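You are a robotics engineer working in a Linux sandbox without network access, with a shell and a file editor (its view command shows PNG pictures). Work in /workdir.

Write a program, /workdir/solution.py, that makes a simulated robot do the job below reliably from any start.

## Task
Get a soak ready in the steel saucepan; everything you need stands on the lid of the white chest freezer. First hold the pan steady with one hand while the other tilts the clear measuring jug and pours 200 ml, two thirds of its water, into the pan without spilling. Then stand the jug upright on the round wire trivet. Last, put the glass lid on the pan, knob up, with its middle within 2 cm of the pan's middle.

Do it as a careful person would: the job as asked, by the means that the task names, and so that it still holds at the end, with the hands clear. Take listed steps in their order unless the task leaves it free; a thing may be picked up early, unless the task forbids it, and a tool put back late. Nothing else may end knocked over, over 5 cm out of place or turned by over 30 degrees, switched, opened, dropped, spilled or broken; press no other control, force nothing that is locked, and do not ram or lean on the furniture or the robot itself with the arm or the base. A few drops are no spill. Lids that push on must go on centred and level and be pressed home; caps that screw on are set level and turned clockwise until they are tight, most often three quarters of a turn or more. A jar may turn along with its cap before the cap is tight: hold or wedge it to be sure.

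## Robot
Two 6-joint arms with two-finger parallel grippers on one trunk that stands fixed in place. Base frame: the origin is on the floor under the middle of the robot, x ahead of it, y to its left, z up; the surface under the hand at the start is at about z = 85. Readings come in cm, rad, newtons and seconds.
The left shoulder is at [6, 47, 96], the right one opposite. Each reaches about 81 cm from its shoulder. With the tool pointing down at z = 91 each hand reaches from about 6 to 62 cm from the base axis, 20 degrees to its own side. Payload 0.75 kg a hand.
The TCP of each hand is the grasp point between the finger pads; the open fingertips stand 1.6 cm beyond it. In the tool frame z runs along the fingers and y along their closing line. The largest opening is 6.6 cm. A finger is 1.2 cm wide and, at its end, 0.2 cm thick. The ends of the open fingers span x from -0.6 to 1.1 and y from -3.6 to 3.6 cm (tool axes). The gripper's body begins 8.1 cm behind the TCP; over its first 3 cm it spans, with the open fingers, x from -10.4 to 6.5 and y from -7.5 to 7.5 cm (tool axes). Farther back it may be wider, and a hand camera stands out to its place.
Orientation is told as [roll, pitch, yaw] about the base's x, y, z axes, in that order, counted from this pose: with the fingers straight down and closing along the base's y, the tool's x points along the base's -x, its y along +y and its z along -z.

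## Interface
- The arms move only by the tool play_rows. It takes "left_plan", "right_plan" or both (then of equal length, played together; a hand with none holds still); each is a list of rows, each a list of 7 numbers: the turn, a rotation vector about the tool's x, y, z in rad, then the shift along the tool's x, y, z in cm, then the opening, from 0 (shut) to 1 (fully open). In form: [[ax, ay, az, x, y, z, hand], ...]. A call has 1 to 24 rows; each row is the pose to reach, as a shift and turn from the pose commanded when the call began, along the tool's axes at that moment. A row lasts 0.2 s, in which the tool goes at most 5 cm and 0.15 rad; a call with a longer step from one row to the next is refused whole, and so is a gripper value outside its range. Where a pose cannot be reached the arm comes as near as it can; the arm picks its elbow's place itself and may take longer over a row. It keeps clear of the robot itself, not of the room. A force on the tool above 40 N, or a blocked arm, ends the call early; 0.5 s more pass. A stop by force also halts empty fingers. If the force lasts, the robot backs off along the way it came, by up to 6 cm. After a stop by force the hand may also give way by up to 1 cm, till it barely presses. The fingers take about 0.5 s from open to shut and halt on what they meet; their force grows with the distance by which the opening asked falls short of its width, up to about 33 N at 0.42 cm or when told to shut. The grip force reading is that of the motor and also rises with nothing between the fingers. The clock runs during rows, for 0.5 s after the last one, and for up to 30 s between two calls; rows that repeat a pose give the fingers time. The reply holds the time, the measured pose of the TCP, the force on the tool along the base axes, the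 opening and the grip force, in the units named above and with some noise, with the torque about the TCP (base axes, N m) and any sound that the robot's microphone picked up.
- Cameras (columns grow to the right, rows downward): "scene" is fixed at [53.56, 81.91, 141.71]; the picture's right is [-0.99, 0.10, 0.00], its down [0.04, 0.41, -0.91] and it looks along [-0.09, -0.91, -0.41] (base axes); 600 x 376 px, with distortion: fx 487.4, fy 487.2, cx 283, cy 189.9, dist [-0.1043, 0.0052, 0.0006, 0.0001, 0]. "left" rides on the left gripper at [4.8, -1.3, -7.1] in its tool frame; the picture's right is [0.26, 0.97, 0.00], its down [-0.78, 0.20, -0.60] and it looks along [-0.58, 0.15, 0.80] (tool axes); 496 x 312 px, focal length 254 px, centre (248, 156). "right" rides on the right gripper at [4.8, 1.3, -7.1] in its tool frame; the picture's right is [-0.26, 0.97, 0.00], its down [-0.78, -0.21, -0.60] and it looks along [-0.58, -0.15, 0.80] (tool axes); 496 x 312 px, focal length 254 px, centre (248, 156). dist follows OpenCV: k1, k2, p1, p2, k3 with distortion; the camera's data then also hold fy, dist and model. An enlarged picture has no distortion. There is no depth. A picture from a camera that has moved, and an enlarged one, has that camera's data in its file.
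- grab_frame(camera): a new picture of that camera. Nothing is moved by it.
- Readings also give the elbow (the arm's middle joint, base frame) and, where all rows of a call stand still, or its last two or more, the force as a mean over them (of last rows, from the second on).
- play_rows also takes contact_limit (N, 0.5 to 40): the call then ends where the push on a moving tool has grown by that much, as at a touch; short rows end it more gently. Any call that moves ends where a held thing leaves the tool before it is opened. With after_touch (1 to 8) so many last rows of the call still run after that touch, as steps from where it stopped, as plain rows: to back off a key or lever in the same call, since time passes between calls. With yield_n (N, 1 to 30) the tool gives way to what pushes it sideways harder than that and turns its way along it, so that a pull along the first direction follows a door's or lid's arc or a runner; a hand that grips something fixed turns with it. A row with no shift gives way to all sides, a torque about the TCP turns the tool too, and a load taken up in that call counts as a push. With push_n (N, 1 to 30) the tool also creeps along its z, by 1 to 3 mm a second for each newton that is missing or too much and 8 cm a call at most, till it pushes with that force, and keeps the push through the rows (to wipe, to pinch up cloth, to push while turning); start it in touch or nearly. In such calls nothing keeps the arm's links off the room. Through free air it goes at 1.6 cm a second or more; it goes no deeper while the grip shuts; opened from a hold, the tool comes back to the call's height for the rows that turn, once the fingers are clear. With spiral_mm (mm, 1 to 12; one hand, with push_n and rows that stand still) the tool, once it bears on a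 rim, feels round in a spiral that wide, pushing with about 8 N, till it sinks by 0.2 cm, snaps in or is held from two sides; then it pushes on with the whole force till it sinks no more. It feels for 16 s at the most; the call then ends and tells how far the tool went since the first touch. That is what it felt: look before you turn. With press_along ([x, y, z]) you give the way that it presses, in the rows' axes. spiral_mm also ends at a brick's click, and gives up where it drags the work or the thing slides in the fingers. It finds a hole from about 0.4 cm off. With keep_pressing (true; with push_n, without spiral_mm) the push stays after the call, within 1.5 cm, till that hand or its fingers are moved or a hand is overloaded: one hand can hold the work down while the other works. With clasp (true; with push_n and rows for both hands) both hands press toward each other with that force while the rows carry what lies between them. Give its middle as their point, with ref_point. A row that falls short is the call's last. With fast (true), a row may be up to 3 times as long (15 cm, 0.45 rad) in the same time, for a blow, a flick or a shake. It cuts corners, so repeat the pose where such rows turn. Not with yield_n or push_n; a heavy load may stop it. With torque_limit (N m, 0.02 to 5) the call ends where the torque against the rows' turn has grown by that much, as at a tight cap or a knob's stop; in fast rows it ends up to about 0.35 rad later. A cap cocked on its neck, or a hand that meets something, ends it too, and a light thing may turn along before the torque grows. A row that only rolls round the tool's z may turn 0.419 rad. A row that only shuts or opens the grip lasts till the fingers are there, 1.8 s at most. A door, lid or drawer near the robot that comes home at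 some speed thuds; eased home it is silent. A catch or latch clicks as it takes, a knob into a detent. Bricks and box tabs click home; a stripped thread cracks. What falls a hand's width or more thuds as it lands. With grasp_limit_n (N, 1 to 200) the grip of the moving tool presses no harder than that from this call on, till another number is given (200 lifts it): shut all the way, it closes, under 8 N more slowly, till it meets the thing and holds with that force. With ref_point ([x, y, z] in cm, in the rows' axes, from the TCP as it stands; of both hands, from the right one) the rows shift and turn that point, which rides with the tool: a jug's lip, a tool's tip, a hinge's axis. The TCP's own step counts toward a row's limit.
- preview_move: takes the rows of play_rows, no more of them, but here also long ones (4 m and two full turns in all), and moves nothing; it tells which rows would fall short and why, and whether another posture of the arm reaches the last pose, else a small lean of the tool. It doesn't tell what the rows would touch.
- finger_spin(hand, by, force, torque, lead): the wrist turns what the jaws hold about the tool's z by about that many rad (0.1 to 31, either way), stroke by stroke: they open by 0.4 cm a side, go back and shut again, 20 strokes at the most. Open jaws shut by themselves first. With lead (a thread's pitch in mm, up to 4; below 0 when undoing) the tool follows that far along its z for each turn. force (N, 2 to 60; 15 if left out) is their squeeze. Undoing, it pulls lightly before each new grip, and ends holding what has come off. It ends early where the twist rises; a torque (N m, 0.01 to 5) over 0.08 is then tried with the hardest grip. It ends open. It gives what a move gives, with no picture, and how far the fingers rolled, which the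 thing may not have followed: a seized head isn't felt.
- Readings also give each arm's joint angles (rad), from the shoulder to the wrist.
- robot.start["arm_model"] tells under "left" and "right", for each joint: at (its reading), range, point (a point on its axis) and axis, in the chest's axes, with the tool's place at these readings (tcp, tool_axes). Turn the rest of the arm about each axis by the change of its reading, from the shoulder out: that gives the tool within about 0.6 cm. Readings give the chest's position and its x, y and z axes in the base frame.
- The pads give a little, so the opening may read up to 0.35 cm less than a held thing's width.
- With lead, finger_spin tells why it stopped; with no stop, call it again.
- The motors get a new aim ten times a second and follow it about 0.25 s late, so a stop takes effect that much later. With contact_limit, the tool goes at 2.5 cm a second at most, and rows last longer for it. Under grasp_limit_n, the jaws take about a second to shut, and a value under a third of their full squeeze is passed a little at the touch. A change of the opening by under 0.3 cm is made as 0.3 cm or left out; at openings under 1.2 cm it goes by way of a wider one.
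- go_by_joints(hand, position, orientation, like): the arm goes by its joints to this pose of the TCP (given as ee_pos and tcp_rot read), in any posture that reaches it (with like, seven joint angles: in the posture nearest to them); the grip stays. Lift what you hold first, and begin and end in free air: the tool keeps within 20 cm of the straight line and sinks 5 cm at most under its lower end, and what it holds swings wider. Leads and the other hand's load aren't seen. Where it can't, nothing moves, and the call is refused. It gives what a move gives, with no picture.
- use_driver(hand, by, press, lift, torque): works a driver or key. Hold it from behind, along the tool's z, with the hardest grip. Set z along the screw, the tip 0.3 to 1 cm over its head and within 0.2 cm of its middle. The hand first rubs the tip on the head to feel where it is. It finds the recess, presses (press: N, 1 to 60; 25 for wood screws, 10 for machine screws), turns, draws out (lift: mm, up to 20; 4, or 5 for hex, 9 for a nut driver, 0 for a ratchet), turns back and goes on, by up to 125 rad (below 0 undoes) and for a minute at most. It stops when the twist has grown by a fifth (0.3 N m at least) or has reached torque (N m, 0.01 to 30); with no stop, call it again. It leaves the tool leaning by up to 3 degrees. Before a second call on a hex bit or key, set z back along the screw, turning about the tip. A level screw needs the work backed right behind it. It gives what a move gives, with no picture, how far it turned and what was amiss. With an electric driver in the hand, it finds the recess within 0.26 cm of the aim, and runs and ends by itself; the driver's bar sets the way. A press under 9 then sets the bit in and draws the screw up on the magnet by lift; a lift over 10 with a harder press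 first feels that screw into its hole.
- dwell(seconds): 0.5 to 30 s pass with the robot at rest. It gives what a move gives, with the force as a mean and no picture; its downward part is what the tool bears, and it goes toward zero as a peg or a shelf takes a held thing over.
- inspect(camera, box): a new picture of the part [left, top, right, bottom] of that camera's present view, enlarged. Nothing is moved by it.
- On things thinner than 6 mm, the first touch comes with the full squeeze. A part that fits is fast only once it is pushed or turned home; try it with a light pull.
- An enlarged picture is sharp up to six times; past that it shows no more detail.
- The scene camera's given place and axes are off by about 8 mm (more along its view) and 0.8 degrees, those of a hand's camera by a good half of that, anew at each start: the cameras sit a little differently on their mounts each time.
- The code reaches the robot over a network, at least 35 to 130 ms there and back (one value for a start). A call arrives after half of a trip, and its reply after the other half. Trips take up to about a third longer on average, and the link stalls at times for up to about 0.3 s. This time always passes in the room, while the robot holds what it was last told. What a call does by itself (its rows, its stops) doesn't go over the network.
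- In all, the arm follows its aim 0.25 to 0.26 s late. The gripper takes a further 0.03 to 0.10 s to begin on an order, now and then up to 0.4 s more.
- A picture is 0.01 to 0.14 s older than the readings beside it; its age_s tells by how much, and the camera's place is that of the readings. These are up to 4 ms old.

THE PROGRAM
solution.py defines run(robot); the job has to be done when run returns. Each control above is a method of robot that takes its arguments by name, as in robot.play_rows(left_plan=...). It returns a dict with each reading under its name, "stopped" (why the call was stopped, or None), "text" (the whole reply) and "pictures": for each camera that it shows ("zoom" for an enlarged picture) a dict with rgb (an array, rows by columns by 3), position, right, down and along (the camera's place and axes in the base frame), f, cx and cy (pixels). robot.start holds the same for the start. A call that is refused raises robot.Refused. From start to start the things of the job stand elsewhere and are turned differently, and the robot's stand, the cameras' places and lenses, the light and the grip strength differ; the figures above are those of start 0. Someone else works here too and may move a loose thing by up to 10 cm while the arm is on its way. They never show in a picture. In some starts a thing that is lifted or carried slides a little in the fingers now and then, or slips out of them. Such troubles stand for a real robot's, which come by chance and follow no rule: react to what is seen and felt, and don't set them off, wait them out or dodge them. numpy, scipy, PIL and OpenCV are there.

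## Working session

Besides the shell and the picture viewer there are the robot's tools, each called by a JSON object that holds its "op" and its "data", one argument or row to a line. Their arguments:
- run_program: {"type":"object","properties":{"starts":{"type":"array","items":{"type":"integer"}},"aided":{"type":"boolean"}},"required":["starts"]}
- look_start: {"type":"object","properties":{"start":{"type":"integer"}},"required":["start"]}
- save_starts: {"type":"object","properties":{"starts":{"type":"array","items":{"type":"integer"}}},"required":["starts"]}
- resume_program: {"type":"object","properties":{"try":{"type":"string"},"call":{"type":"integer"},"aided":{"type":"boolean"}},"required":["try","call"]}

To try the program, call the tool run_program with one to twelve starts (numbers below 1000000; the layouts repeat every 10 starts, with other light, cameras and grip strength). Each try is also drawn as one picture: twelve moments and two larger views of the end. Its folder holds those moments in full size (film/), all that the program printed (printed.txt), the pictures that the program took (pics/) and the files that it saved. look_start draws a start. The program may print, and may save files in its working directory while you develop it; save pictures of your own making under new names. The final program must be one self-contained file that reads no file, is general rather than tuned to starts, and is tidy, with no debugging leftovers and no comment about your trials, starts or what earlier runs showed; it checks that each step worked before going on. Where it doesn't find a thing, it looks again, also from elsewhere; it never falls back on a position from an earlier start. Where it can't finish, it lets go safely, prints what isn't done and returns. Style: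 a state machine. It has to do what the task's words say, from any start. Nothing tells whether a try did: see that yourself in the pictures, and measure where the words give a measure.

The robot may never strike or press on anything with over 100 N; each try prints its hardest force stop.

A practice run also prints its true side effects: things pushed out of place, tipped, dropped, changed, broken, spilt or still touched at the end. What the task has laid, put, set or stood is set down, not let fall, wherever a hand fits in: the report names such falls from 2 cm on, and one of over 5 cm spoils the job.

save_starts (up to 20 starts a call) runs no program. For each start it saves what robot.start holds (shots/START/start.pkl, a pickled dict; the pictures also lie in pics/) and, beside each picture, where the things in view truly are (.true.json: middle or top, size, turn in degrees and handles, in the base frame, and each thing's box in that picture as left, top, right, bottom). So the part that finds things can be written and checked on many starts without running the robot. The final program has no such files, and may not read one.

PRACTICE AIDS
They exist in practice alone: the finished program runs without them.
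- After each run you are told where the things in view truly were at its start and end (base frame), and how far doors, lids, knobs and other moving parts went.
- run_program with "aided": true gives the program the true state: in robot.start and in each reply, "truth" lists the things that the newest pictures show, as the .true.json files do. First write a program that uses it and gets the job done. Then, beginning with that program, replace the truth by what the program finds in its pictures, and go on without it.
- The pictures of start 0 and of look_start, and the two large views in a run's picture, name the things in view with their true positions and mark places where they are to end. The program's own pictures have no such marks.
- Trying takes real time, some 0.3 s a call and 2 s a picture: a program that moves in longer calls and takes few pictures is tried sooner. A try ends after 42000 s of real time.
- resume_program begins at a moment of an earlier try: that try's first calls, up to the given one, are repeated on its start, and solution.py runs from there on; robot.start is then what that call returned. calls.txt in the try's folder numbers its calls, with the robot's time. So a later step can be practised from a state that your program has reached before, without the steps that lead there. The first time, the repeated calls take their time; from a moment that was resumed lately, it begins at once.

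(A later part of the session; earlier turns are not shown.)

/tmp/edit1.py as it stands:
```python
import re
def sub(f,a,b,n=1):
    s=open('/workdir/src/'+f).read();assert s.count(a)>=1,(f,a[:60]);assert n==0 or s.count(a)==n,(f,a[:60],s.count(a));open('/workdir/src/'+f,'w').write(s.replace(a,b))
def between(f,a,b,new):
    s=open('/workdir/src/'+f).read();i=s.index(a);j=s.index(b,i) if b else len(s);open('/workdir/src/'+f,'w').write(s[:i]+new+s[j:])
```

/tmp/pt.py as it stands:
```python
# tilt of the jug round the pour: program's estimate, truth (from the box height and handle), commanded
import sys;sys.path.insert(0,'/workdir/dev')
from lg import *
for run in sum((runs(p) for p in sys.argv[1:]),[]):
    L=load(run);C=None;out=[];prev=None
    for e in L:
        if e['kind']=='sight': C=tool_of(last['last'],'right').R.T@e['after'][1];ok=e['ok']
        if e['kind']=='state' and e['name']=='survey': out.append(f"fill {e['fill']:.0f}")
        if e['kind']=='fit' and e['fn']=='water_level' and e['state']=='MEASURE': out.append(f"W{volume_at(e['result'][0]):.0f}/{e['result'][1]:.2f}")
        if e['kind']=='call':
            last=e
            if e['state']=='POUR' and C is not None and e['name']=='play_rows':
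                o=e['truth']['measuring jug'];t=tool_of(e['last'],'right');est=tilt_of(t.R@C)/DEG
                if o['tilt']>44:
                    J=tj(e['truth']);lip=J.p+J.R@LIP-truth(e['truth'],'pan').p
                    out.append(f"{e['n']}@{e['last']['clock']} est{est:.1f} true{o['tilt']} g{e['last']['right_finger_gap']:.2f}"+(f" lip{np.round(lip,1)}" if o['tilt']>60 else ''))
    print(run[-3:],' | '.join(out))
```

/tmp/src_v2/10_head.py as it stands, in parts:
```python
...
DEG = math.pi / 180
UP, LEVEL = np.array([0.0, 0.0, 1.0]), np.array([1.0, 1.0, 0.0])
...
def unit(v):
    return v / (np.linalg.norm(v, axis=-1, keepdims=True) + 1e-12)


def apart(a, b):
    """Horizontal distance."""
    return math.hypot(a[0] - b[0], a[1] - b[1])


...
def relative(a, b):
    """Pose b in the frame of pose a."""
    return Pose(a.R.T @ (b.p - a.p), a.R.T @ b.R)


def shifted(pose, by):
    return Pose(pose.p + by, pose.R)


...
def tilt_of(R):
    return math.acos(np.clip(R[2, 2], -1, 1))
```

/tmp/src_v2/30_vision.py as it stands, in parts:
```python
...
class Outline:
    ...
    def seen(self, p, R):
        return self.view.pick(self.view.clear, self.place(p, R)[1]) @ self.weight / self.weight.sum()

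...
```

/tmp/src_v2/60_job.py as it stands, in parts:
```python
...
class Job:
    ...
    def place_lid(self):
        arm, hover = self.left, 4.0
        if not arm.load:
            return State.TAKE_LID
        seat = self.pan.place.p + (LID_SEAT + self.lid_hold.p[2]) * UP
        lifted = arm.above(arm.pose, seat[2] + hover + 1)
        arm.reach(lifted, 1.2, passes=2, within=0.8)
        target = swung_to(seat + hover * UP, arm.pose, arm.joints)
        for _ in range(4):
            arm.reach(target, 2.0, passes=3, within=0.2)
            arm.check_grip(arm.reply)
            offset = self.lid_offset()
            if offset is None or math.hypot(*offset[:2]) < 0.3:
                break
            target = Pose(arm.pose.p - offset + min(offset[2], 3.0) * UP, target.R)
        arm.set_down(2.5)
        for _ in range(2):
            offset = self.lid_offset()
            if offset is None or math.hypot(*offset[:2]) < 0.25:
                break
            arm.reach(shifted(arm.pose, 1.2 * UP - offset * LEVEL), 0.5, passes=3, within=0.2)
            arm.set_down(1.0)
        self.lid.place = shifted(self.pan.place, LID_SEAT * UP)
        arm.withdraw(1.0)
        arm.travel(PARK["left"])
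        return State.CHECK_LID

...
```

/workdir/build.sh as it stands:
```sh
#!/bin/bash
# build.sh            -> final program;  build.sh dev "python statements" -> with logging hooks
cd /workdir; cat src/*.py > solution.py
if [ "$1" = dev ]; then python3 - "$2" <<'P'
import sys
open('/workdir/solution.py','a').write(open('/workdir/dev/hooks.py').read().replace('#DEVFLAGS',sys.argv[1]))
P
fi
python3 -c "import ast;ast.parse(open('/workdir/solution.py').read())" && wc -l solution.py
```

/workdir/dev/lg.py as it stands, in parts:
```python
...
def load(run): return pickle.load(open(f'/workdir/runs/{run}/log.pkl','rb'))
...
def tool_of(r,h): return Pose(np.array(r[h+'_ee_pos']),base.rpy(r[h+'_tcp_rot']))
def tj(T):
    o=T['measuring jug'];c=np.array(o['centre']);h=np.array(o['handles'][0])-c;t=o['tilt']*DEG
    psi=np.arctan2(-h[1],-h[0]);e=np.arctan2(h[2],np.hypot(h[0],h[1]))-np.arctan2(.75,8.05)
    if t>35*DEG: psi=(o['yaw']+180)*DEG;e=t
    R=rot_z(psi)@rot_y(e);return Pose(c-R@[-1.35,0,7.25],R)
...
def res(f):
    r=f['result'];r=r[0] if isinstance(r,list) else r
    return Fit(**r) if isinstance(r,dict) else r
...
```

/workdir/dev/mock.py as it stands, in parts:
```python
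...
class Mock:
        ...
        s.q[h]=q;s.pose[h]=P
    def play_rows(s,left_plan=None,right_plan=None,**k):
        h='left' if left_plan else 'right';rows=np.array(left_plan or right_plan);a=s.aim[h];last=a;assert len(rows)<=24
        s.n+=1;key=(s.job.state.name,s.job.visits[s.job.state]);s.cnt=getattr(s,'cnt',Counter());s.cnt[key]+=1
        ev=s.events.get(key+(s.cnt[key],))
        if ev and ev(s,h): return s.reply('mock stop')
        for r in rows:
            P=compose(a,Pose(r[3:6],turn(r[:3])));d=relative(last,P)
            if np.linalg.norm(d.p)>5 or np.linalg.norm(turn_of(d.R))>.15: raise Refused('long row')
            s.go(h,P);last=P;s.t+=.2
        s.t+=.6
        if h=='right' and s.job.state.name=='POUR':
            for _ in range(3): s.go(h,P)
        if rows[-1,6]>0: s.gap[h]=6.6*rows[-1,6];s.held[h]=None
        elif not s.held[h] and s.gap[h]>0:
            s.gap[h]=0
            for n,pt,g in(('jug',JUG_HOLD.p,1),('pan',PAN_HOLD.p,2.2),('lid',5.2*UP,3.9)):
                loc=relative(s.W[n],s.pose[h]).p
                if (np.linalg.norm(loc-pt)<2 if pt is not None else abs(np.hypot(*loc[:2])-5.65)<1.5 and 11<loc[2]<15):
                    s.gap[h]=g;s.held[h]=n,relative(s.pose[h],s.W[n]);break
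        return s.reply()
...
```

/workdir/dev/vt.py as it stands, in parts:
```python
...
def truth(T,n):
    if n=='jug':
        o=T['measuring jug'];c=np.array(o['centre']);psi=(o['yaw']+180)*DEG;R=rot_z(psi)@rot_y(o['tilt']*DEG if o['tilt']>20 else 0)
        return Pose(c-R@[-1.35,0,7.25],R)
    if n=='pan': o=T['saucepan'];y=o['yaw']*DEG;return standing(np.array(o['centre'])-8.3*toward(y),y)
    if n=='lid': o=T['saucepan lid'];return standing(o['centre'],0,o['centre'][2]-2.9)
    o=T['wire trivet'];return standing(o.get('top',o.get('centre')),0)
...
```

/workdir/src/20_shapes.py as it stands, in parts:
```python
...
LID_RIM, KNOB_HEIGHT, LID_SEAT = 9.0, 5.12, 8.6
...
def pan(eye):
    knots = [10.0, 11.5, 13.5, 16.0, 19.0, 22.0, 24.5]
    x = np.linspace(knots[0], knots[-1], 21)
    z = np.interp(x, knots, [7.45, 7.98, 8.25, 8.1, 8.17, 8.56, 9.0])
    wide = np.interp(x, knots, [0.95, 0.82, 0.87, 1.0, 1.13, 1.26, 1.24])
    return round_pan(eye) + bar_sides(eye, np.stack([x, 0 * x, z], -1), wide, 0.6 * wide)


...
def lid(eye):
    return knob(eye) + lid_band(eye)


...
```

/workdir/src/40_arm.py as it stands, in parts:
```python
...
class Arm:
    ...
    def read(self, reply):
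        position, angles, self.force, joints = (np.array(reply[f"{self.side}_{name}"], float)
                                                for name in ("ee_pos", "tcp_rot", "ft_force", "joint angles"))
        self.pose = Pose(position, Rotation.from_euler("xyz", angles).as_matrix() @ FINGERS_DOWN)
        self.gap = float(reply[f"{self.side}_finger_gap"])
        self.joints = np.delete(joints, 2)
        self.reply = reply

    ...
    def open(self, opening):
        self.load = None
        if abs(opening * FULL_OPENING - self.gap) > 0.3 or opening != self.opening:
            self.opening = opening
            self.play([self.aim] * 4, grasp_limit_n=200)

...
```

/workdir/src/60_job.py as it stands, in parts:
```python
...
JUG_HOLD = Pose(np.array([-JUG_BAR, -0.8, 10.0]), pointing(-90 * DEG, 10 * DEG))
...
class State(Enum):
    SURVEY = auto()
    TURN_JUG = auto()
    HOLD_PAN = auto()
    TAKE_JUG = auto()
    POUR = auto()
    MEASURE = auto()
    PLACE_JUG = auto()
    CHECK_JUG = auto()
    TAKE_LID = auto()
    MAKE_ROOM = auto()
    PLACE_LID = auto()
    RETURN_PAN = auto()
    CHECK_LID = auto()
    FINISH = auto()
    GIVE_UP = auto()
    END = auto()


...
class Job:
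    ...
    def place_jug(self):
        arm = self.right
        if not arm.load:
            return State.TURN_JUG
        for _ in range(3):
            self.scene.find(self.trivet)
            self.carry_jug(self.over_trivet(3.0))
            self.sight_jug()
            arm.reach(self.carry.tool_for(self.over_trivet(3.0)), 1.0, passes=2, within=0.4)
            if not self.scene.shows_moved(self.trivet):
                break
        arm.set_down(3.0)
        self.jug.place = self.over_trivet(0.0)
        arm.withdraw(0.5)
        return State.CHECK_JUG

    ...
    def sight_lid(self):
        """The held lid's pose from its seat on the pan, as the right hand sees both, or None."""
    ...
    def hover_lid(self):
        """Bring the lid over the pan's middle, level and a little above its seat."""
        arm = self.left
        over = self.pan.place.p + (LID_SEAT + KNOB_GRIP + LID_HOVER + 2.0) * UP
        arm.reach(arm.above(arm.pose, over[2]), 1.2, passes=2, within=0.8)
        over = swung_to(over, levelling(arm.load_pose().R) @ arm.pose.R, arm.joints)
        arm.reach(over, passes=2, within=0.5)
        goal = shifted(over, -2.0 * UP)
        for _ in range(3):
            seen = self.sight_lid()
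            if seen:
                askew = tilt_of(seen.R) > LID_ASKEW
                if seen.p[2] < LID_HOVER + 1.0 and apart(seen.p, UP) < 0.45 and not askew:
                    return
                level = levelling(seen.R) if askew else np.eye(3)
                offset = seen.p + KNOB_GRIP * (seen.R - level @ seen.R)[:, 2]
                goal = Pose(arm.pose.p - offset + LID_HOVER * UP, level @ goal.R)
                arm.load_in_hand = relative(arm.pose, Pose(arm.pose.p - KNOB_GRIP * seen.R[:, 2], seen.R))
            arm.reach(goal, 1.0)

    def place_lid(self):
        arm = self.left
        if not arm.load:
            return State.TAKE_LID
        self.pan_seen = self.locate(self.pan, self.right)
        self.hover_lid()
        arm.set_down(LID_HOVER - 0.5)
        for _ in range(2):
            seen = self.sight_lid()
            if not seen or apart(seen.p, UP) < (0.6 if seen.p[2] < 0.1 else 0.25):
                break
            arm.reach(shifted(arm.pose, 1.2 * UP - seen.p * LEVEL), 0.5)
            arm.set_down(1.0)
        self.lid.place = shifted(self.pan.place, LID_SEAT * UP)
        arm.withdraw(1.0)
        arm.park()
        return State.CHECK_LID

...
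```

View /workdir/runs/022_start134/film.png

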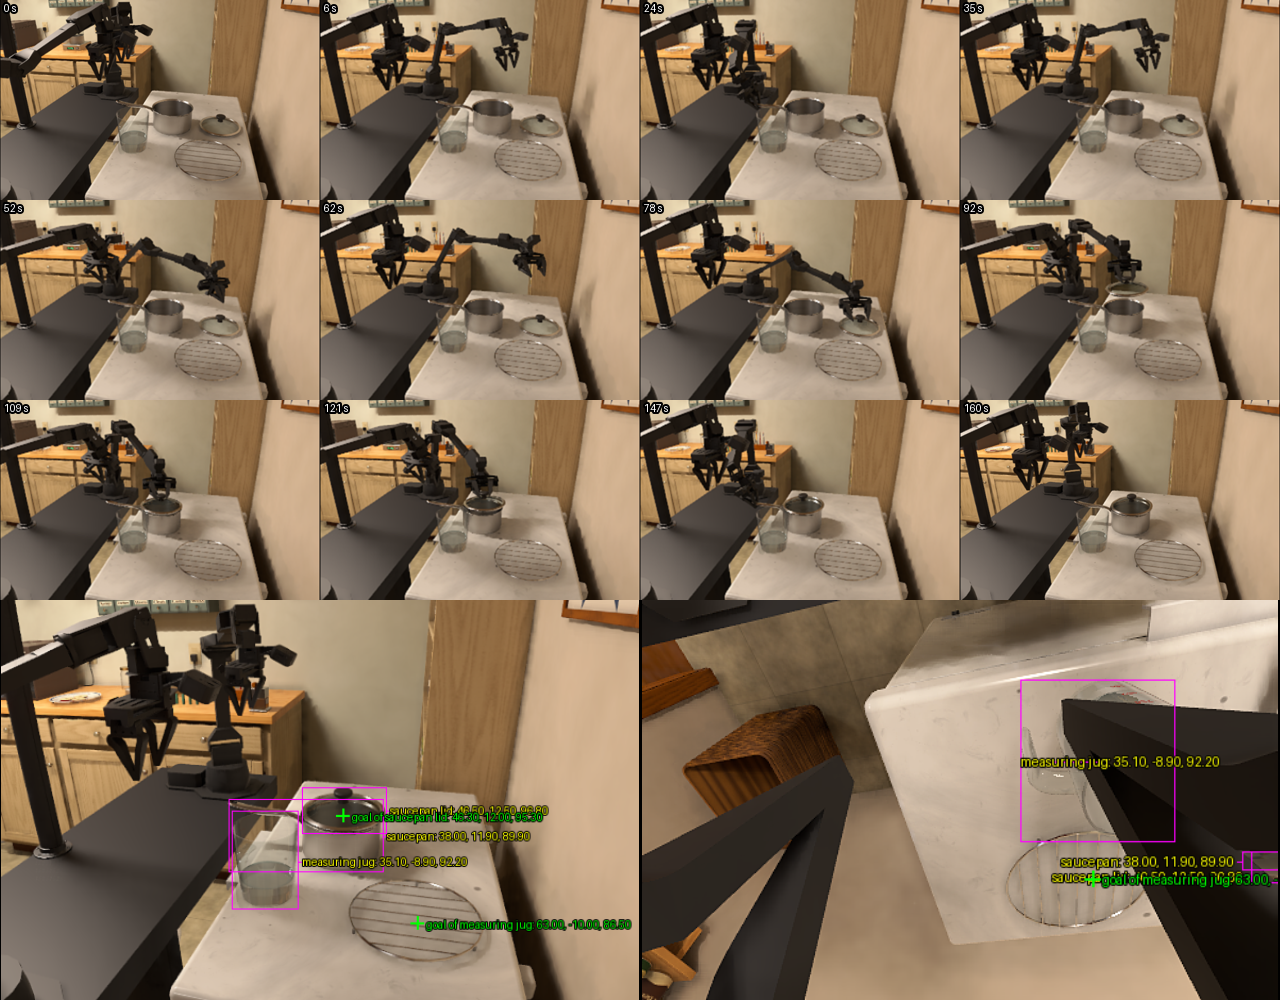

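```bash
cd /workdir && cat > /tmp/e5.py <<'E'
exec(open('/tmp/edit1.py').read())
f='60_job.py'
between(f,'        for _ in range(2):\n            seen = self.sight_lid()','        self.lid.place = shifted(self.pan.place, LID_SEAT * UP)\n        arm.withdraw','')
sub(f,'apart(seen.p, UP) < 0.45 and','apart(seen.p, UP) < 0.35 and')
sub(f,'        for _ in range(3):\n            seen = self.sight_lid()','        for _ in range(4):\n            seen = self.sight_lid()')
E
python3 /tmp/e5.py && ./build.sh dev "DEV.update(short=3.7,dropjug='PLACE_JUG')"
```

```text
1666 solution.py
```

{"op": "run_program", "data": {
  "starts": [132,137],
  "aided": true
}}

```text
start 132: the program ran to its end; ended at 345 s after 358 calls; force stops 0; side effects: measuring cup tipped; measuring cup on the floor; spilled 74 ml or g; measuring cup was dropped, not set down; something was spilt; picture: runs/023_start132/film.png
truly, at the start (base frame, cm): saucepan middle [38.7, 7.2, 89.9], turned 180.0 degrees; measuring jug middle [36.9, -12.6, 92.2], turned -99.0 degrees; wire trivet top [63.0, -15.0, 86.5], turned 145.0 degrees; saucepan lid middle [71.9, 20.4, 87.9], turned -110.0 degrees; chest freezer lid middle [53.8, 5.0, 82.2], turned to -0.0 degrees (shut 0.0, open 80.0)
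truly, at the end (base frame, cm): saucepan middle [38.7, 7.2, 89.9], turned -179.0 degrees; measuring jug middle [75.4, -70.0, 7.2], turned -131.0 degrees; wire trivet top [63.0, -15.0, 86.5], turned 145.0 degrees; saucepan lid middle [71.9, 20.4, 87.9], turned -110.0 degrees
truly, parts that move: chest freezer lid turns from 0 (shut) to 80 (open) degrees: -0 at the start, -0 to -0 on the way, -0 at the end
Poured 152 ml, by the water left in the jug.
Poured 218 ml, by the water left in the jug.
PLACE_JUG: dev drop
TURN_JUG: the jug is nowhere to be seen
TURN_JUG: the jug is nowhere to be seen
TURN_JUG: the jug is nowhere to be seen
TURN_JUG: the jug is nowhere to be seen
TURN_JUG: the jug is nowhere to be seen
TURN_JUG: the jug is nowhere to be seen
TURN_JUG: the jug is nowhere to be seen
TURN_JUG: the jug is nowhere to be seen
TURN_JUG: the jug is nowhere to be seen
Not done: standing the jug on the trivet, putting the lid on.
survey@3/0.0 turn_jug@13/1.7 hold_pan@16/6.2 take_jug@31/23.4 pour@48/43.1 measure@58/59.0 pour@61/61.9 measure@71/77.0 place_jug@74/80.0 place_jug@83/92.0 turn_jug@83/92.0 turn_jug@112/119.3 turn_jug@141/146.4 turn_jug@170/173.2 turn_jug@199/200.3 turn_jug@228/227.5 turn_jug@257/254.8 turn_jug@286/282.3 turn_jug@315/309.9 give_up@344/337.1 345.0

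start 137: the program ran to its end; ended at 216 s after 196 calls; force stops 0; side effects: none; picture: runs/023_start137/film.png
truly, at the start (base frame, cm): saucepan middle [38.7, 12.3, 89.9], turned -180.0 degrees; measuring jug middle [41.1, -16.7, 92.2], turned -67.0 degrees; wire trivet top [63.0, -10.0, 86.5], turned 145.0 degrees; saucepan lid middle [70.0, 26.1, 87.9], turned -54.0 degrees; chest freezer lid middle [53.8, 10.0, 82.2], turned to -0.0 degrees (shut 0.0, open 80.0)
truly, at the end (base frame, cm): saucepan middle [38.6, 12.6, 89.9], turned -179.0 degrees; measuring jug middle [63.0, -12.5, 93.7], turned -100.0 degrees; wire trivet top [63.0, -10.0, 86.5], turned 145.0 degrees; saucepan lid middle [46.9, 12.8, 96.5], turned -93.0 degrees
truly, parts that move: chest freezer lid turns from 0 (shut) to 80 (open) degrees: -0 at the start, -0 to -0 on the way, -0 at the end
Poured 170 ml, by the water left in the jug.
Poured 197 ml, by the water left in the jug.
PLACE_JUG: dev drop
The lid is 0.3 cm from the pan's middle and leans by 0 degrees.
Done.
survey@3/0.0 turn_jug@13/1.4 turn_jug@31/24.1 hold_pan@35/28.4 take_jug@47/43.2 pour@64/62.5 measure@74/77.9 pour@77/80.8 measure@87/94.7 place_jug@90/97.5 place_jug@98/109.1 turn_jug@98/109.1 take_jug@103/113.7 place_jug@120/134.0 check_jug@140/154.0 take_lid@148/162.8 place_lid@170/185.4 check_lid@194/213.9 finish@195/213.9 215.8
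```

```bash
cd /workdir && cat > /tmp/jt.py <<'E'
import sys;sys.path.insert(0,'/workdir/dev')
from lg import *
run,a,b=sys.argv[1],int(sys.argv[2]),int(sys.argv[3])
for e in load(run):
    if e['kind']=='call' and a<=e['n']<=b and 'clock' in e['reply']:
        o=e['truth']['measuring jug'];r=e['last'];h=e['kw'].get('hand') or('left' if 'left_plan' in e['kw'] else 'right')
        print(e['n'],e['state'],e['name'][:4],h[0],r['clock'],np.array(r['right_ee_pos']),r['right_finger_gap'],'F',np.array(r['right_ft_force']),'jug',o['centre'],o['tilt'],o['yaw'],e['reply'].get('stopped') or '')
E
python3 /tmp/jt.py 023_start132 72 88; echo; python3 /tmp/jt.py 023_start137 88 102; python3 /tmp/pt.py '023*' | cut -c1-700
```

```text
72 MEASURE play r 78.9 [ 64.12 -24.16 100.54] 0.48 F [-13.2  -9.9   0. ] jug [65.1, -17.1, 97.1] 3 -104.0 
73 MEASURE dwel r 80.0 [ 64.18 -24.16 100.55] 0.48 F [-12.8  -8.5   0.2] jug [65.2, -17.0, 97.2] 3 -104.0 
76 PLACE_JUG play r 81.7 [ 62.3  -25.18  97.9 ] 0.48 F [16.1 10.2 -8.9] jug [63.2, -18.0, 94.6] 3 -104.0 
77 PLACE_JUG play r 83.3 [ 62.24 -25.13  98.3 ] 3.94 F [ 7.9  3.5 -7.6] jug [64.0, -17.7, 93.8] 0 -94.0 
78 PLACE_JUG dwel r 84.4 [ 62.24 -25.12  98.34] 3.94 F [ 7.7  4.4 -7.1] jug [64.0, -17.7, 93.8] 0 -94.0 
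79 PLACE_JUG play r 86.2 [ 55.59 -23.51  99.57] 3.94 F [12.6 10.6 -7.2] jug [60.0, -17.9, 94.3] 5 -123.0 
80 PLACE_JUG play r 87.4 [ 55.41 -23.67 106.75] 3.94 F [  0.2  -0.7 -10.7] jug [57.4, -22.1, 98.3] 47 -118.0 
81 PLACE_JUG play r 88.2 [ 55.4  -23.67 106.78] 3.94 F [  1.    0.  -10.5] jug [57.3, -22.1, 98.3] 47 -117.0 
82 PLACE_JUG go_b r 91.0 [ 22.4  -21.68 114.81] 3.94 F [ 1.   0.7 -6.6] jug [47.5, -59.4, 5.9] 76 101.0 
83 PLACE_JUG dwel r 92.0 [ 22.37 -21.67 114.85] 3.94 F [ 1.9  0.6 -7.6] jug [76.2, -70.2, 7.6] 177 -125.0 

88 MEASURE play r 96.5 [ 62.28 -19.95 101.44] 0.61 F [-13.3 -10.5  -1.3] jug [63.0, -12.3, 98.3] 2 -100.0 
89 MEASURE dwel r 97.5 [ 62.34 -19.94 101.46] 0.61 F [-13.9 -11.2  -1.2] jug [63.1, -12.3, 98.3] 2 -100.0 
92 PLACE_JUG play r 99.0 [ 62.34 -20.03 100.97] 0.61 F [1.  2.7 1.8] jug [63.1, -12.4, 97.8] 1 -100.0 
93 PLACE_JUG play r 101.4 [ 62.31 -20.12 100.79] 4.0 F [-0.5  0.1 -1.4] jug [63.7, -13.6, 94.7] 10 -88.0 
94 PLACE_JUG dwel r 102.5 [ 62.31 -20.13 100.79] 4.0 F [-0.1  1.1 -0.9] jug [63.7, -13.6, 94.7] 10 -88.0 
95 PLACE_JUG play r 104.3 [ 55.9  -19.09 100.6 ] 4.0 F [12.3 11.  -4.1] jug [63.4, -13.4, 93.7] 0 -93.0 
96 PLACE_JUG play r 105.5 [ 55.78 -19.19 107.18] 4.0 F [-1.9 -1.2 -8.3] jug [63.4, -13.4, 93.7] 0 -93.0 
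97 PLACE_JUG go_b r 108.0 [ 22.41 -21.69 114.85] 4.0 F [ 0.4 -1.  -9.5] jug [63.4, -13.4, 93.7] 0 -93.0 
98 PLACE_JUG dwel r 109.1 [ 22.34 -21.65 114.88] 4.0 F [ 2.6  1.6 -6. ] jug [63.4, -13.4, 93.7] 0 -93.0 
100 TURN_JUG go_b r 111.0 [ 52.75 -20.17 109.14] 4.0 F [-17.8  -9.4  -8.4] jug [63.4, -13.4, 93.7] 0 -93.0 
101 TURN_JUG play r 111.7 [ 53.26 -20.04 106.  ] 4.0 F [13.   7.7  7.4] jug [63.4, -13.4, 93.7] 0 -93.0 
102 TURN_JUG play r 113.7 [ 53.21 -20.04 105.8 ] 6.61 F [-6.2 -4.7 -4.9] jug [63.4, -13.4, 93.7] 0 -93.0 
132 fill 296 | 54@52.4 est49.9 true50 g0.58 | 56@54.2 est73.4 true73 g0.58 lip[ 0.2 -5.7 12.3] | 57@56.2 est51.2 true51 g0.58 | W144/0.57 | 65@68.3 est44.1 true45 g0.58 | 67@70.2 est49.7 true53 g0.51 | 69@72.2 est75.7 true77 g0.51 lip[ 0.3 -5.9 12.1] | 70@74.4 est51.4 true53 g0.48 | W78/0.80
137 fill 299 | 70@71.4 est49.8 true50 g0.61 | 72@73.4 est73.2 true74 g0.61 lip[ 0.8 -5.5 12.2] | 73@75.4 est51.2 true52 g0.61 | W130/0.63 | 83@88.4 est50.0 true52 g0.61 | 85@90.2 est73.9 true74 g0.61 lip[ 0.6 -5.4 12.1] | 86@92.1 est51.5 true51 g0.61 | W102/0.64
```

View /workdir/runs/023_start132/film.png

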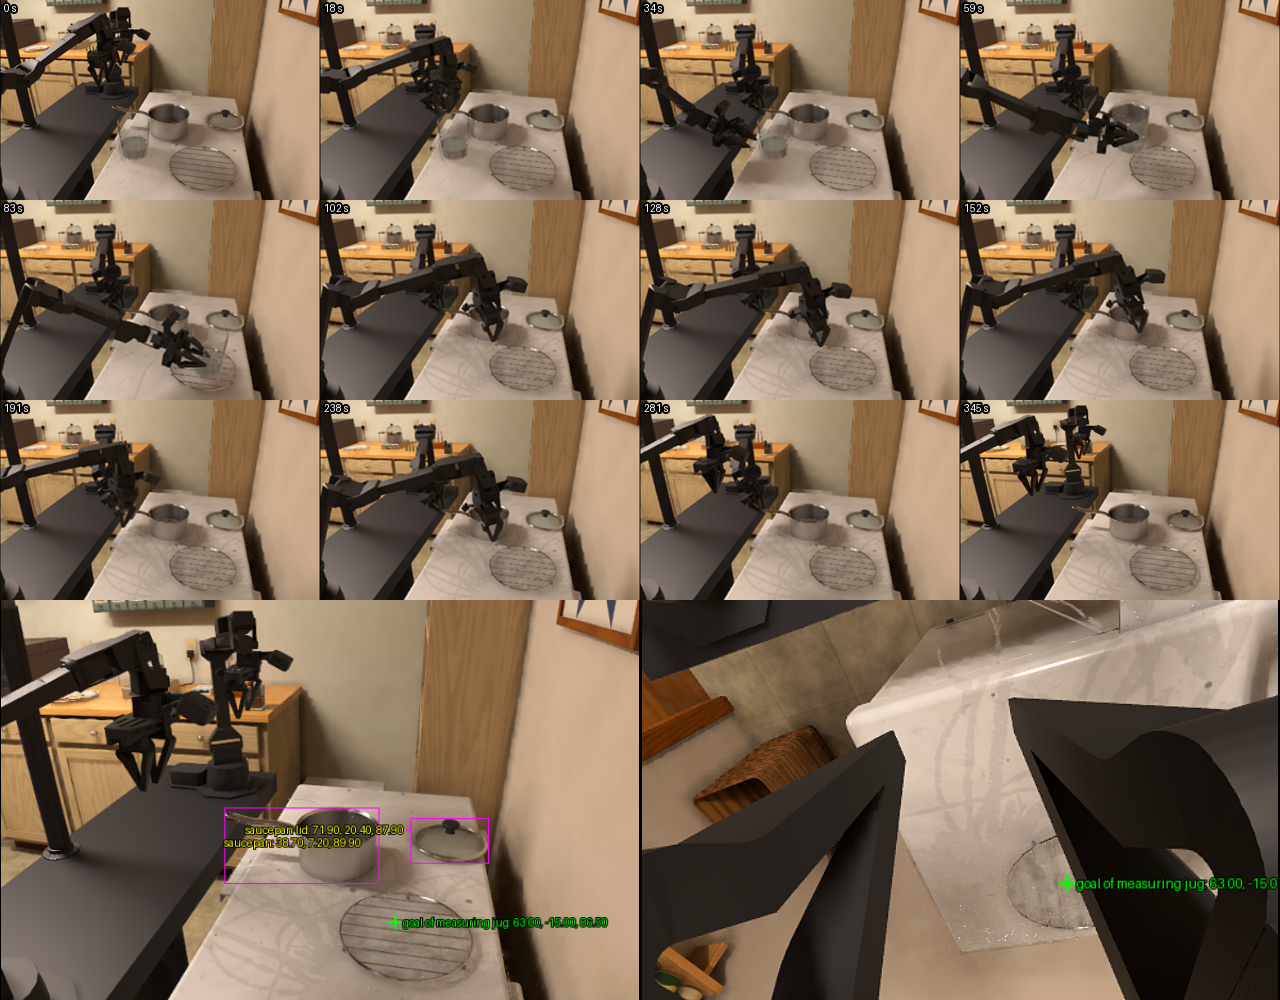

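```bash
cd /workdir && cat > /tmp/rel.py <<'E'
# release of the jug: TCP in the jug's frame before opening, after opening, after backing; and how far the jug went
import sys;sys.path.insert(0,'/workdir/dev')
from lg import *
for run in sum((runs(p) for p in sys.argv[1:]),[]):
    L=[e for e in load(run) if e['kind']=='call' and 'right_plan' in e['kw']]
    g=[e for e in L if e['state']=='TAKE_JUG' and e['last']['right_finger_gap']<1.5][:1]
    for i,e in enumerate(L):
        if e['state']=='PLACE_JUG' and e['last']['right_finger_gap']>2 and L[i-1]['last']['right_finger_gap']<1.5:
            s=''
            for k in g+L[i-1:i+3]:
                J=tj(k['truth']);t=tool_of(k['last'],'right');r=relative(J,t)
                s+=f" {np.round(r.p,1)}"
            a,b=L[i-1]['truth']['measuring jug'],L[i+2]['truth']['measuring jug']
            print(run[:3],run[-3:],s,'moved',np.round(np.subtract(b['centre'],a['centre']),1),b['yaw']-a['yaw'],a['tilt'])
E
python3 /tmp/rel.py '008_start10[0-79]' '018*' '021*' '023*' | sed 's/  */ /g' | cut -c1-200
```

```text
008 100 [-8.8 0.3 9. ] [-8.6 0.3 9.2] [-8.9 0.3 9.1] [-9.1 7.1 9.4] [-8.9 7. 20.7] moved [ 0.1 0.2 -0.1] 1.0 2
008 101 [-10.9 -0.7 9. ] [-10.7 -0.9 9. ] [-10.9 -1. 8.7] [-10.7 5.6 8.8] [-10.7 5.7 20.6] moved [ 0.1 0.1 -0.2] 0.0 2
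008 102 [-8.6 0. 9.6] [-8.6 -0.7 10.2] [-8.3 1.4 11.7] [-7.3 7.3 12.6] [-7.4 7.4 21. ] moved [ 0.2 -0.4 -2.6] 11.0 3
008 103 [-10.8 -1.9 9.9] [-10.8 -2. 9.7] [-11. -2.1 9.5] [-10.7 4.7 9.4] [-10.6 4.6 20.8] moved [ 0. 0.1 -0.1] 0.0 2
008 104 [-9. -0.3 9.9] [-8.9 -0.2 9.9] [-9.2 -0. 9.5] [-9. 6.8 8.9] [-8.9 6.7 20.6] moved [ 0. 0.2 -0.2] 1.0 2
008 105 [-10.7 -1.1 9.9] [-10.5 -2.2 9.7] [-10. 2.2 12.1] [-7.7 8.4 12.8] [-7.6 8.4 20.6] moved [ 1.4 -0.5 -2.6] 19.0 2
008 106 [-9.7 -1.1 9.9] [-9.9 -1.2 10. ] [-10.4 -1. 9.8] [-10.2 5.7 9.8] [-10.1 5.6 21.2] moved [ 0.1 0.3 -0.2] 0.0 2
008 107 [-9. -0.7 10.2] [-8.9 -1. 10.3] [-9.2 -1. 10.3] [-9.1 5.5 10. ] [-9.4 5.5 20.7] moved [ 0. 0.2 -0.1] 0.0 1
008 109 [-8.3 -1.3 11.4] [-8.3 -1.4 11.2] [-8.6 -1.4 11.1] [-8.8 5.5 10.5] [-8.8 5.5 20.7] moved [ 0.1 0.2 -0.1] 0.0 1
018 120 [-8.9 0.1 9.5] [-8.6 0. 10. ] [-9.4 0.2 9.4] [-9.4 7. 8.6] [-9.3 7. 20.6] moved [ 0.1 0.4 -0.3] 0.0 4
021 118 [-8.9 -1.6 11.2] [-9.1 -1.4 11. ] [-9.8 -1.3 10.5] [-9.4 5.6 9.8] [-9.6 5.6 20.5] moved [ 0.2 0.5 -0.2] 1.0 4
021 120 [-8.9 0.1 9.3] [-8.7 -0.3 9.9] [-9.5 -0.4 9.2] [-9.8 6.4 9.1] [-9.7 6.1 20.8] moved [ 0. 0.5 -0.3] -1.0 4
021 121 [-10.9 -0.5 8.9] [-10.7 -1.2 9.3] [-11.3 -0.9 8.7] [-11. 5.7 9. ] [-11. 5.7 20.5] moved [ 0.1 0.7 -0.3] 0.0 4
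021 124 [-9. -0.2 9.7] [-8.9 -0.6 10.6] [-9.7 -0.8 10.3] [-9.7 6.3 8.4] [-9.6 6.1 20.5] moved [ 0.1 0.6 -0.3] -2.0 4
021 126 [-9.8 -1.1 10. ] [-9.9 -1.2 10. ] [-10.8 -1. 9.6] [-10.4 5.8 9.5] [-10.3 5.7 21.2] moved [ 0.1 0.8 -0.2] 1.0 4
023 132 [-8.6 -0. 9.8] [-8.6 -0.7 10.3] [-8.8 1.3 11.8] [-8.9 0.7 11.9] [-9.1 1. 11.3] moved [-5.8 -4.1 3.7] -14.0 3
023 137 [-9. -0.7 10.3] [-9. -0.6 10.4] [-8.7 1.6 12.2] [-7.5 7.2 14.1] [-7.6 7.3 20.7] moved [ 0.3 -1. -4.1] 7.0 1
023 137 [-9. -0.7 10.3] [-9. -0.6 10.1] [-9.2 -0.7 10. ] [-9.2 6.2 9.3] [-9.3 6.2 20.6] moved [ 0. 0.2 -0.1] 0.0 1
```

```bash
cd /workdir && cat > /tmp/aim.py <<'E'
# at the sightings near the pour: errors of the jug's lip relative to the pan, by readings and by the scene camera; tilt errors
import sys;sys.path.insert(0,'/workdir/dev')
from lg import *
A=[]
for run in sum((runs(p) for p in sys.argv[1:]),[]):
    L=load(run);pf=None;out=[]
    for i,e in enumerate(L):
        if e['kind']=='call': c=e
        if e['kind']=='fit' and e['shape']=='pan' and e['state'] in('SURVEY','HOLD_PAN') and c['name']=='inspect' and res(e).score>.5: pf=res(e).p-truth(c['truth'],'pan').p
        if e['kind']=='fit' and e['shape']=='jug': f=e
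        if e['kind']=='sight' and e['state']=='POUR' and e['truth']['measuring jug']['tilt']>35:
            J=tj(e['truth']);P=truth(e['truth'],'pan');fit=res(f);u=unit(J.R[:,2]*LEVEL);ax=np.cross(UP,u)
            tool=tool_of(c['last'],'right');pe=e['pan'][0]-P.p
            mid=lambda X:X[0]+X[1]@JUG_HOLD.p
            rd=(tool.p-mid(J)-pe)@u;sc=(mid(fit)-mid(J)-pf)@u;us=(mid(e['after'])-mid(J)-pe)@u
            te=tilt_of(fit.R)/DEG-e['truth']['measuring jug']['tilt']
            out.append(f"rd{rd:+.1f} sc{sc:+.1f} used{us:+.1f} tilt{te:+.1f} s{fit.score:.2f}");A.append([rd,sc,us,te])
    print(run[:3],run[-3:],'cam',f['eye'].round(),' | '.join(out[:4]))
A=np.array(A);print(A.mean(0),A.std(0),np.corrcoef(A[:,0],A[:,1])[0,1])
E
python3 /tmp/aim.py '008_start10[0-79]' '018*' '021*' '023*' | cut -c1-220
```

```text
008 100 cam [ 46. -20. 112.] rd-0.2 sc-0.1 used-0.3 tilt-1.1 s0.55 | rd-0.1 sc-0.4 used-0.3 tilt+0.4 s0.60
008 101 cam [ 46. -21. 112.] rd-2.1 sc+0.1 used-1.7 tilt-0.2 s0.66 | rd-1.9 sc+0.5 used-1.4 tilt-0.8 s0.64
008 102 cam [ 46. -25. 112.] rd+3.1 sc+0.1 used+1.8 tilt-1.3 s0.55 | rd+3.2 sc+0.0 used+1.9 tilt+0.4 s0.53
008 103 cam [ 47. -25. 114.] rd-1.3 sc-0.1 used-1.0 tilt-0.3 s0.51 | rd-1.1 sc-0.2 used-0.9 tilt-0.0 s0.44
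008 104 cam [ 46. -21. 111.] rd+0.3 sc+0.6 used+0.5 tilt+0.7 s0.66 | rd+0.1 sc+0.7 used+0.5 tilt-0.1 s0.65
008 105 cam [ 47. -22. 112.] rd+0.2 sc+0.2 used+0.3 tilt+0.4 s0.61 | rd+0.2 sc+0.6 used+0.4 tilt-0.6 s0.59
008 106 cam [ 46. -29. 114.] rd-1.3 sc+0.5 used-0.8 tilt+0.1 s0.54 | rd-1.3 sc+0.3 used-0.9 tilt-1.0 s0.49
008 107 cam [ 47. -22. 111.] rd+2.4 sc+0.3 used+2.2 tilt+0.1 s0.57 | rd+2.4 sc+1.2 used+2.5 tilt+0.7 s0.63
008 109 cam [ 45. -25. 111.] rd-1.0 sc+0.3 used-0.3 tilt-0.0 s0.66 | rd-1.0 sc+0.1 used-0.3 tilt-0.1 s0.63
018 120 cam [ 45. -21. 111.] rd+0.4 sc+0.0 used+0.1 tilt+0.3 s0.57 | rd+0.6 sc-0.3 used+0.1 tilt+0.4 s0.55
021 118 cam [ 46. -23. 111.] rd+0.3 sc+0.5 used+0.3 tilt-0.1 s0.72 | rd+0.3 sc+0.7 used+0.3 tilt-0.1 s0.63
021 120 cam [ 45. -21. 112.] rd+0.3 sc-0.1 used-0.0 tilt+0.5 s0.62 | rd+0.3 sc+0.3 used-0.1 tilt-0.8 s0.49
021 121 cam [ 47. -20. 111.] rd-1.9 sc-0.2 used-1.4 tilt-0.1 s0.61 | rd-1.5 sc-0.6 used-1.5 tilt-1.6 s0.44
021 124 cam [ 46. -22. 111.] rd+0.7 sc-1.2 used+0.2 tilt-0.2 s0.65 | rd+0.8 sc-1.3 used+0.3 tilt-1.3 s0.57
021 126 cam [ 47. -28. 113.] rd-1.3 sc-0.4 used-1.2 tilt-0.7 s0.65 | rd-1.2 sc-0.6 used-1.2 tilt-0.4 s0.62
023 132 cam [ 33. -11. 110.] rd+3.1 sc-0.0 used+2.2 tilt+0.6 s0.55 | rd+3.0 sc+0.0 used+2.1 tilt-0.6 s0.44 | rd+3.0 sc+0.4 used+2.1 tilt-5.3 s0.40 | rd+3.3 sc-0.3 used+2.1 tilt-1.3 s0.40
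023 137 cam [ 46. -22. 111.] rd+2.4 sc+0.8 used+2.0 tilt+0.0 s0.43 | rd+2.3 sc+0.8 used+2.0 tilt-1.3 s0.47 | rd+2.3 sc+0.2 used+1.7 tilt-2.1 s0.42 | rd+2.4 sc+0.8 used+2.0 tilt-0.4 s0.47
[ 0.53  0.1   0.38 -0.45] [1.69 0.53 1.28 1.04] 0.20755132691714653
```

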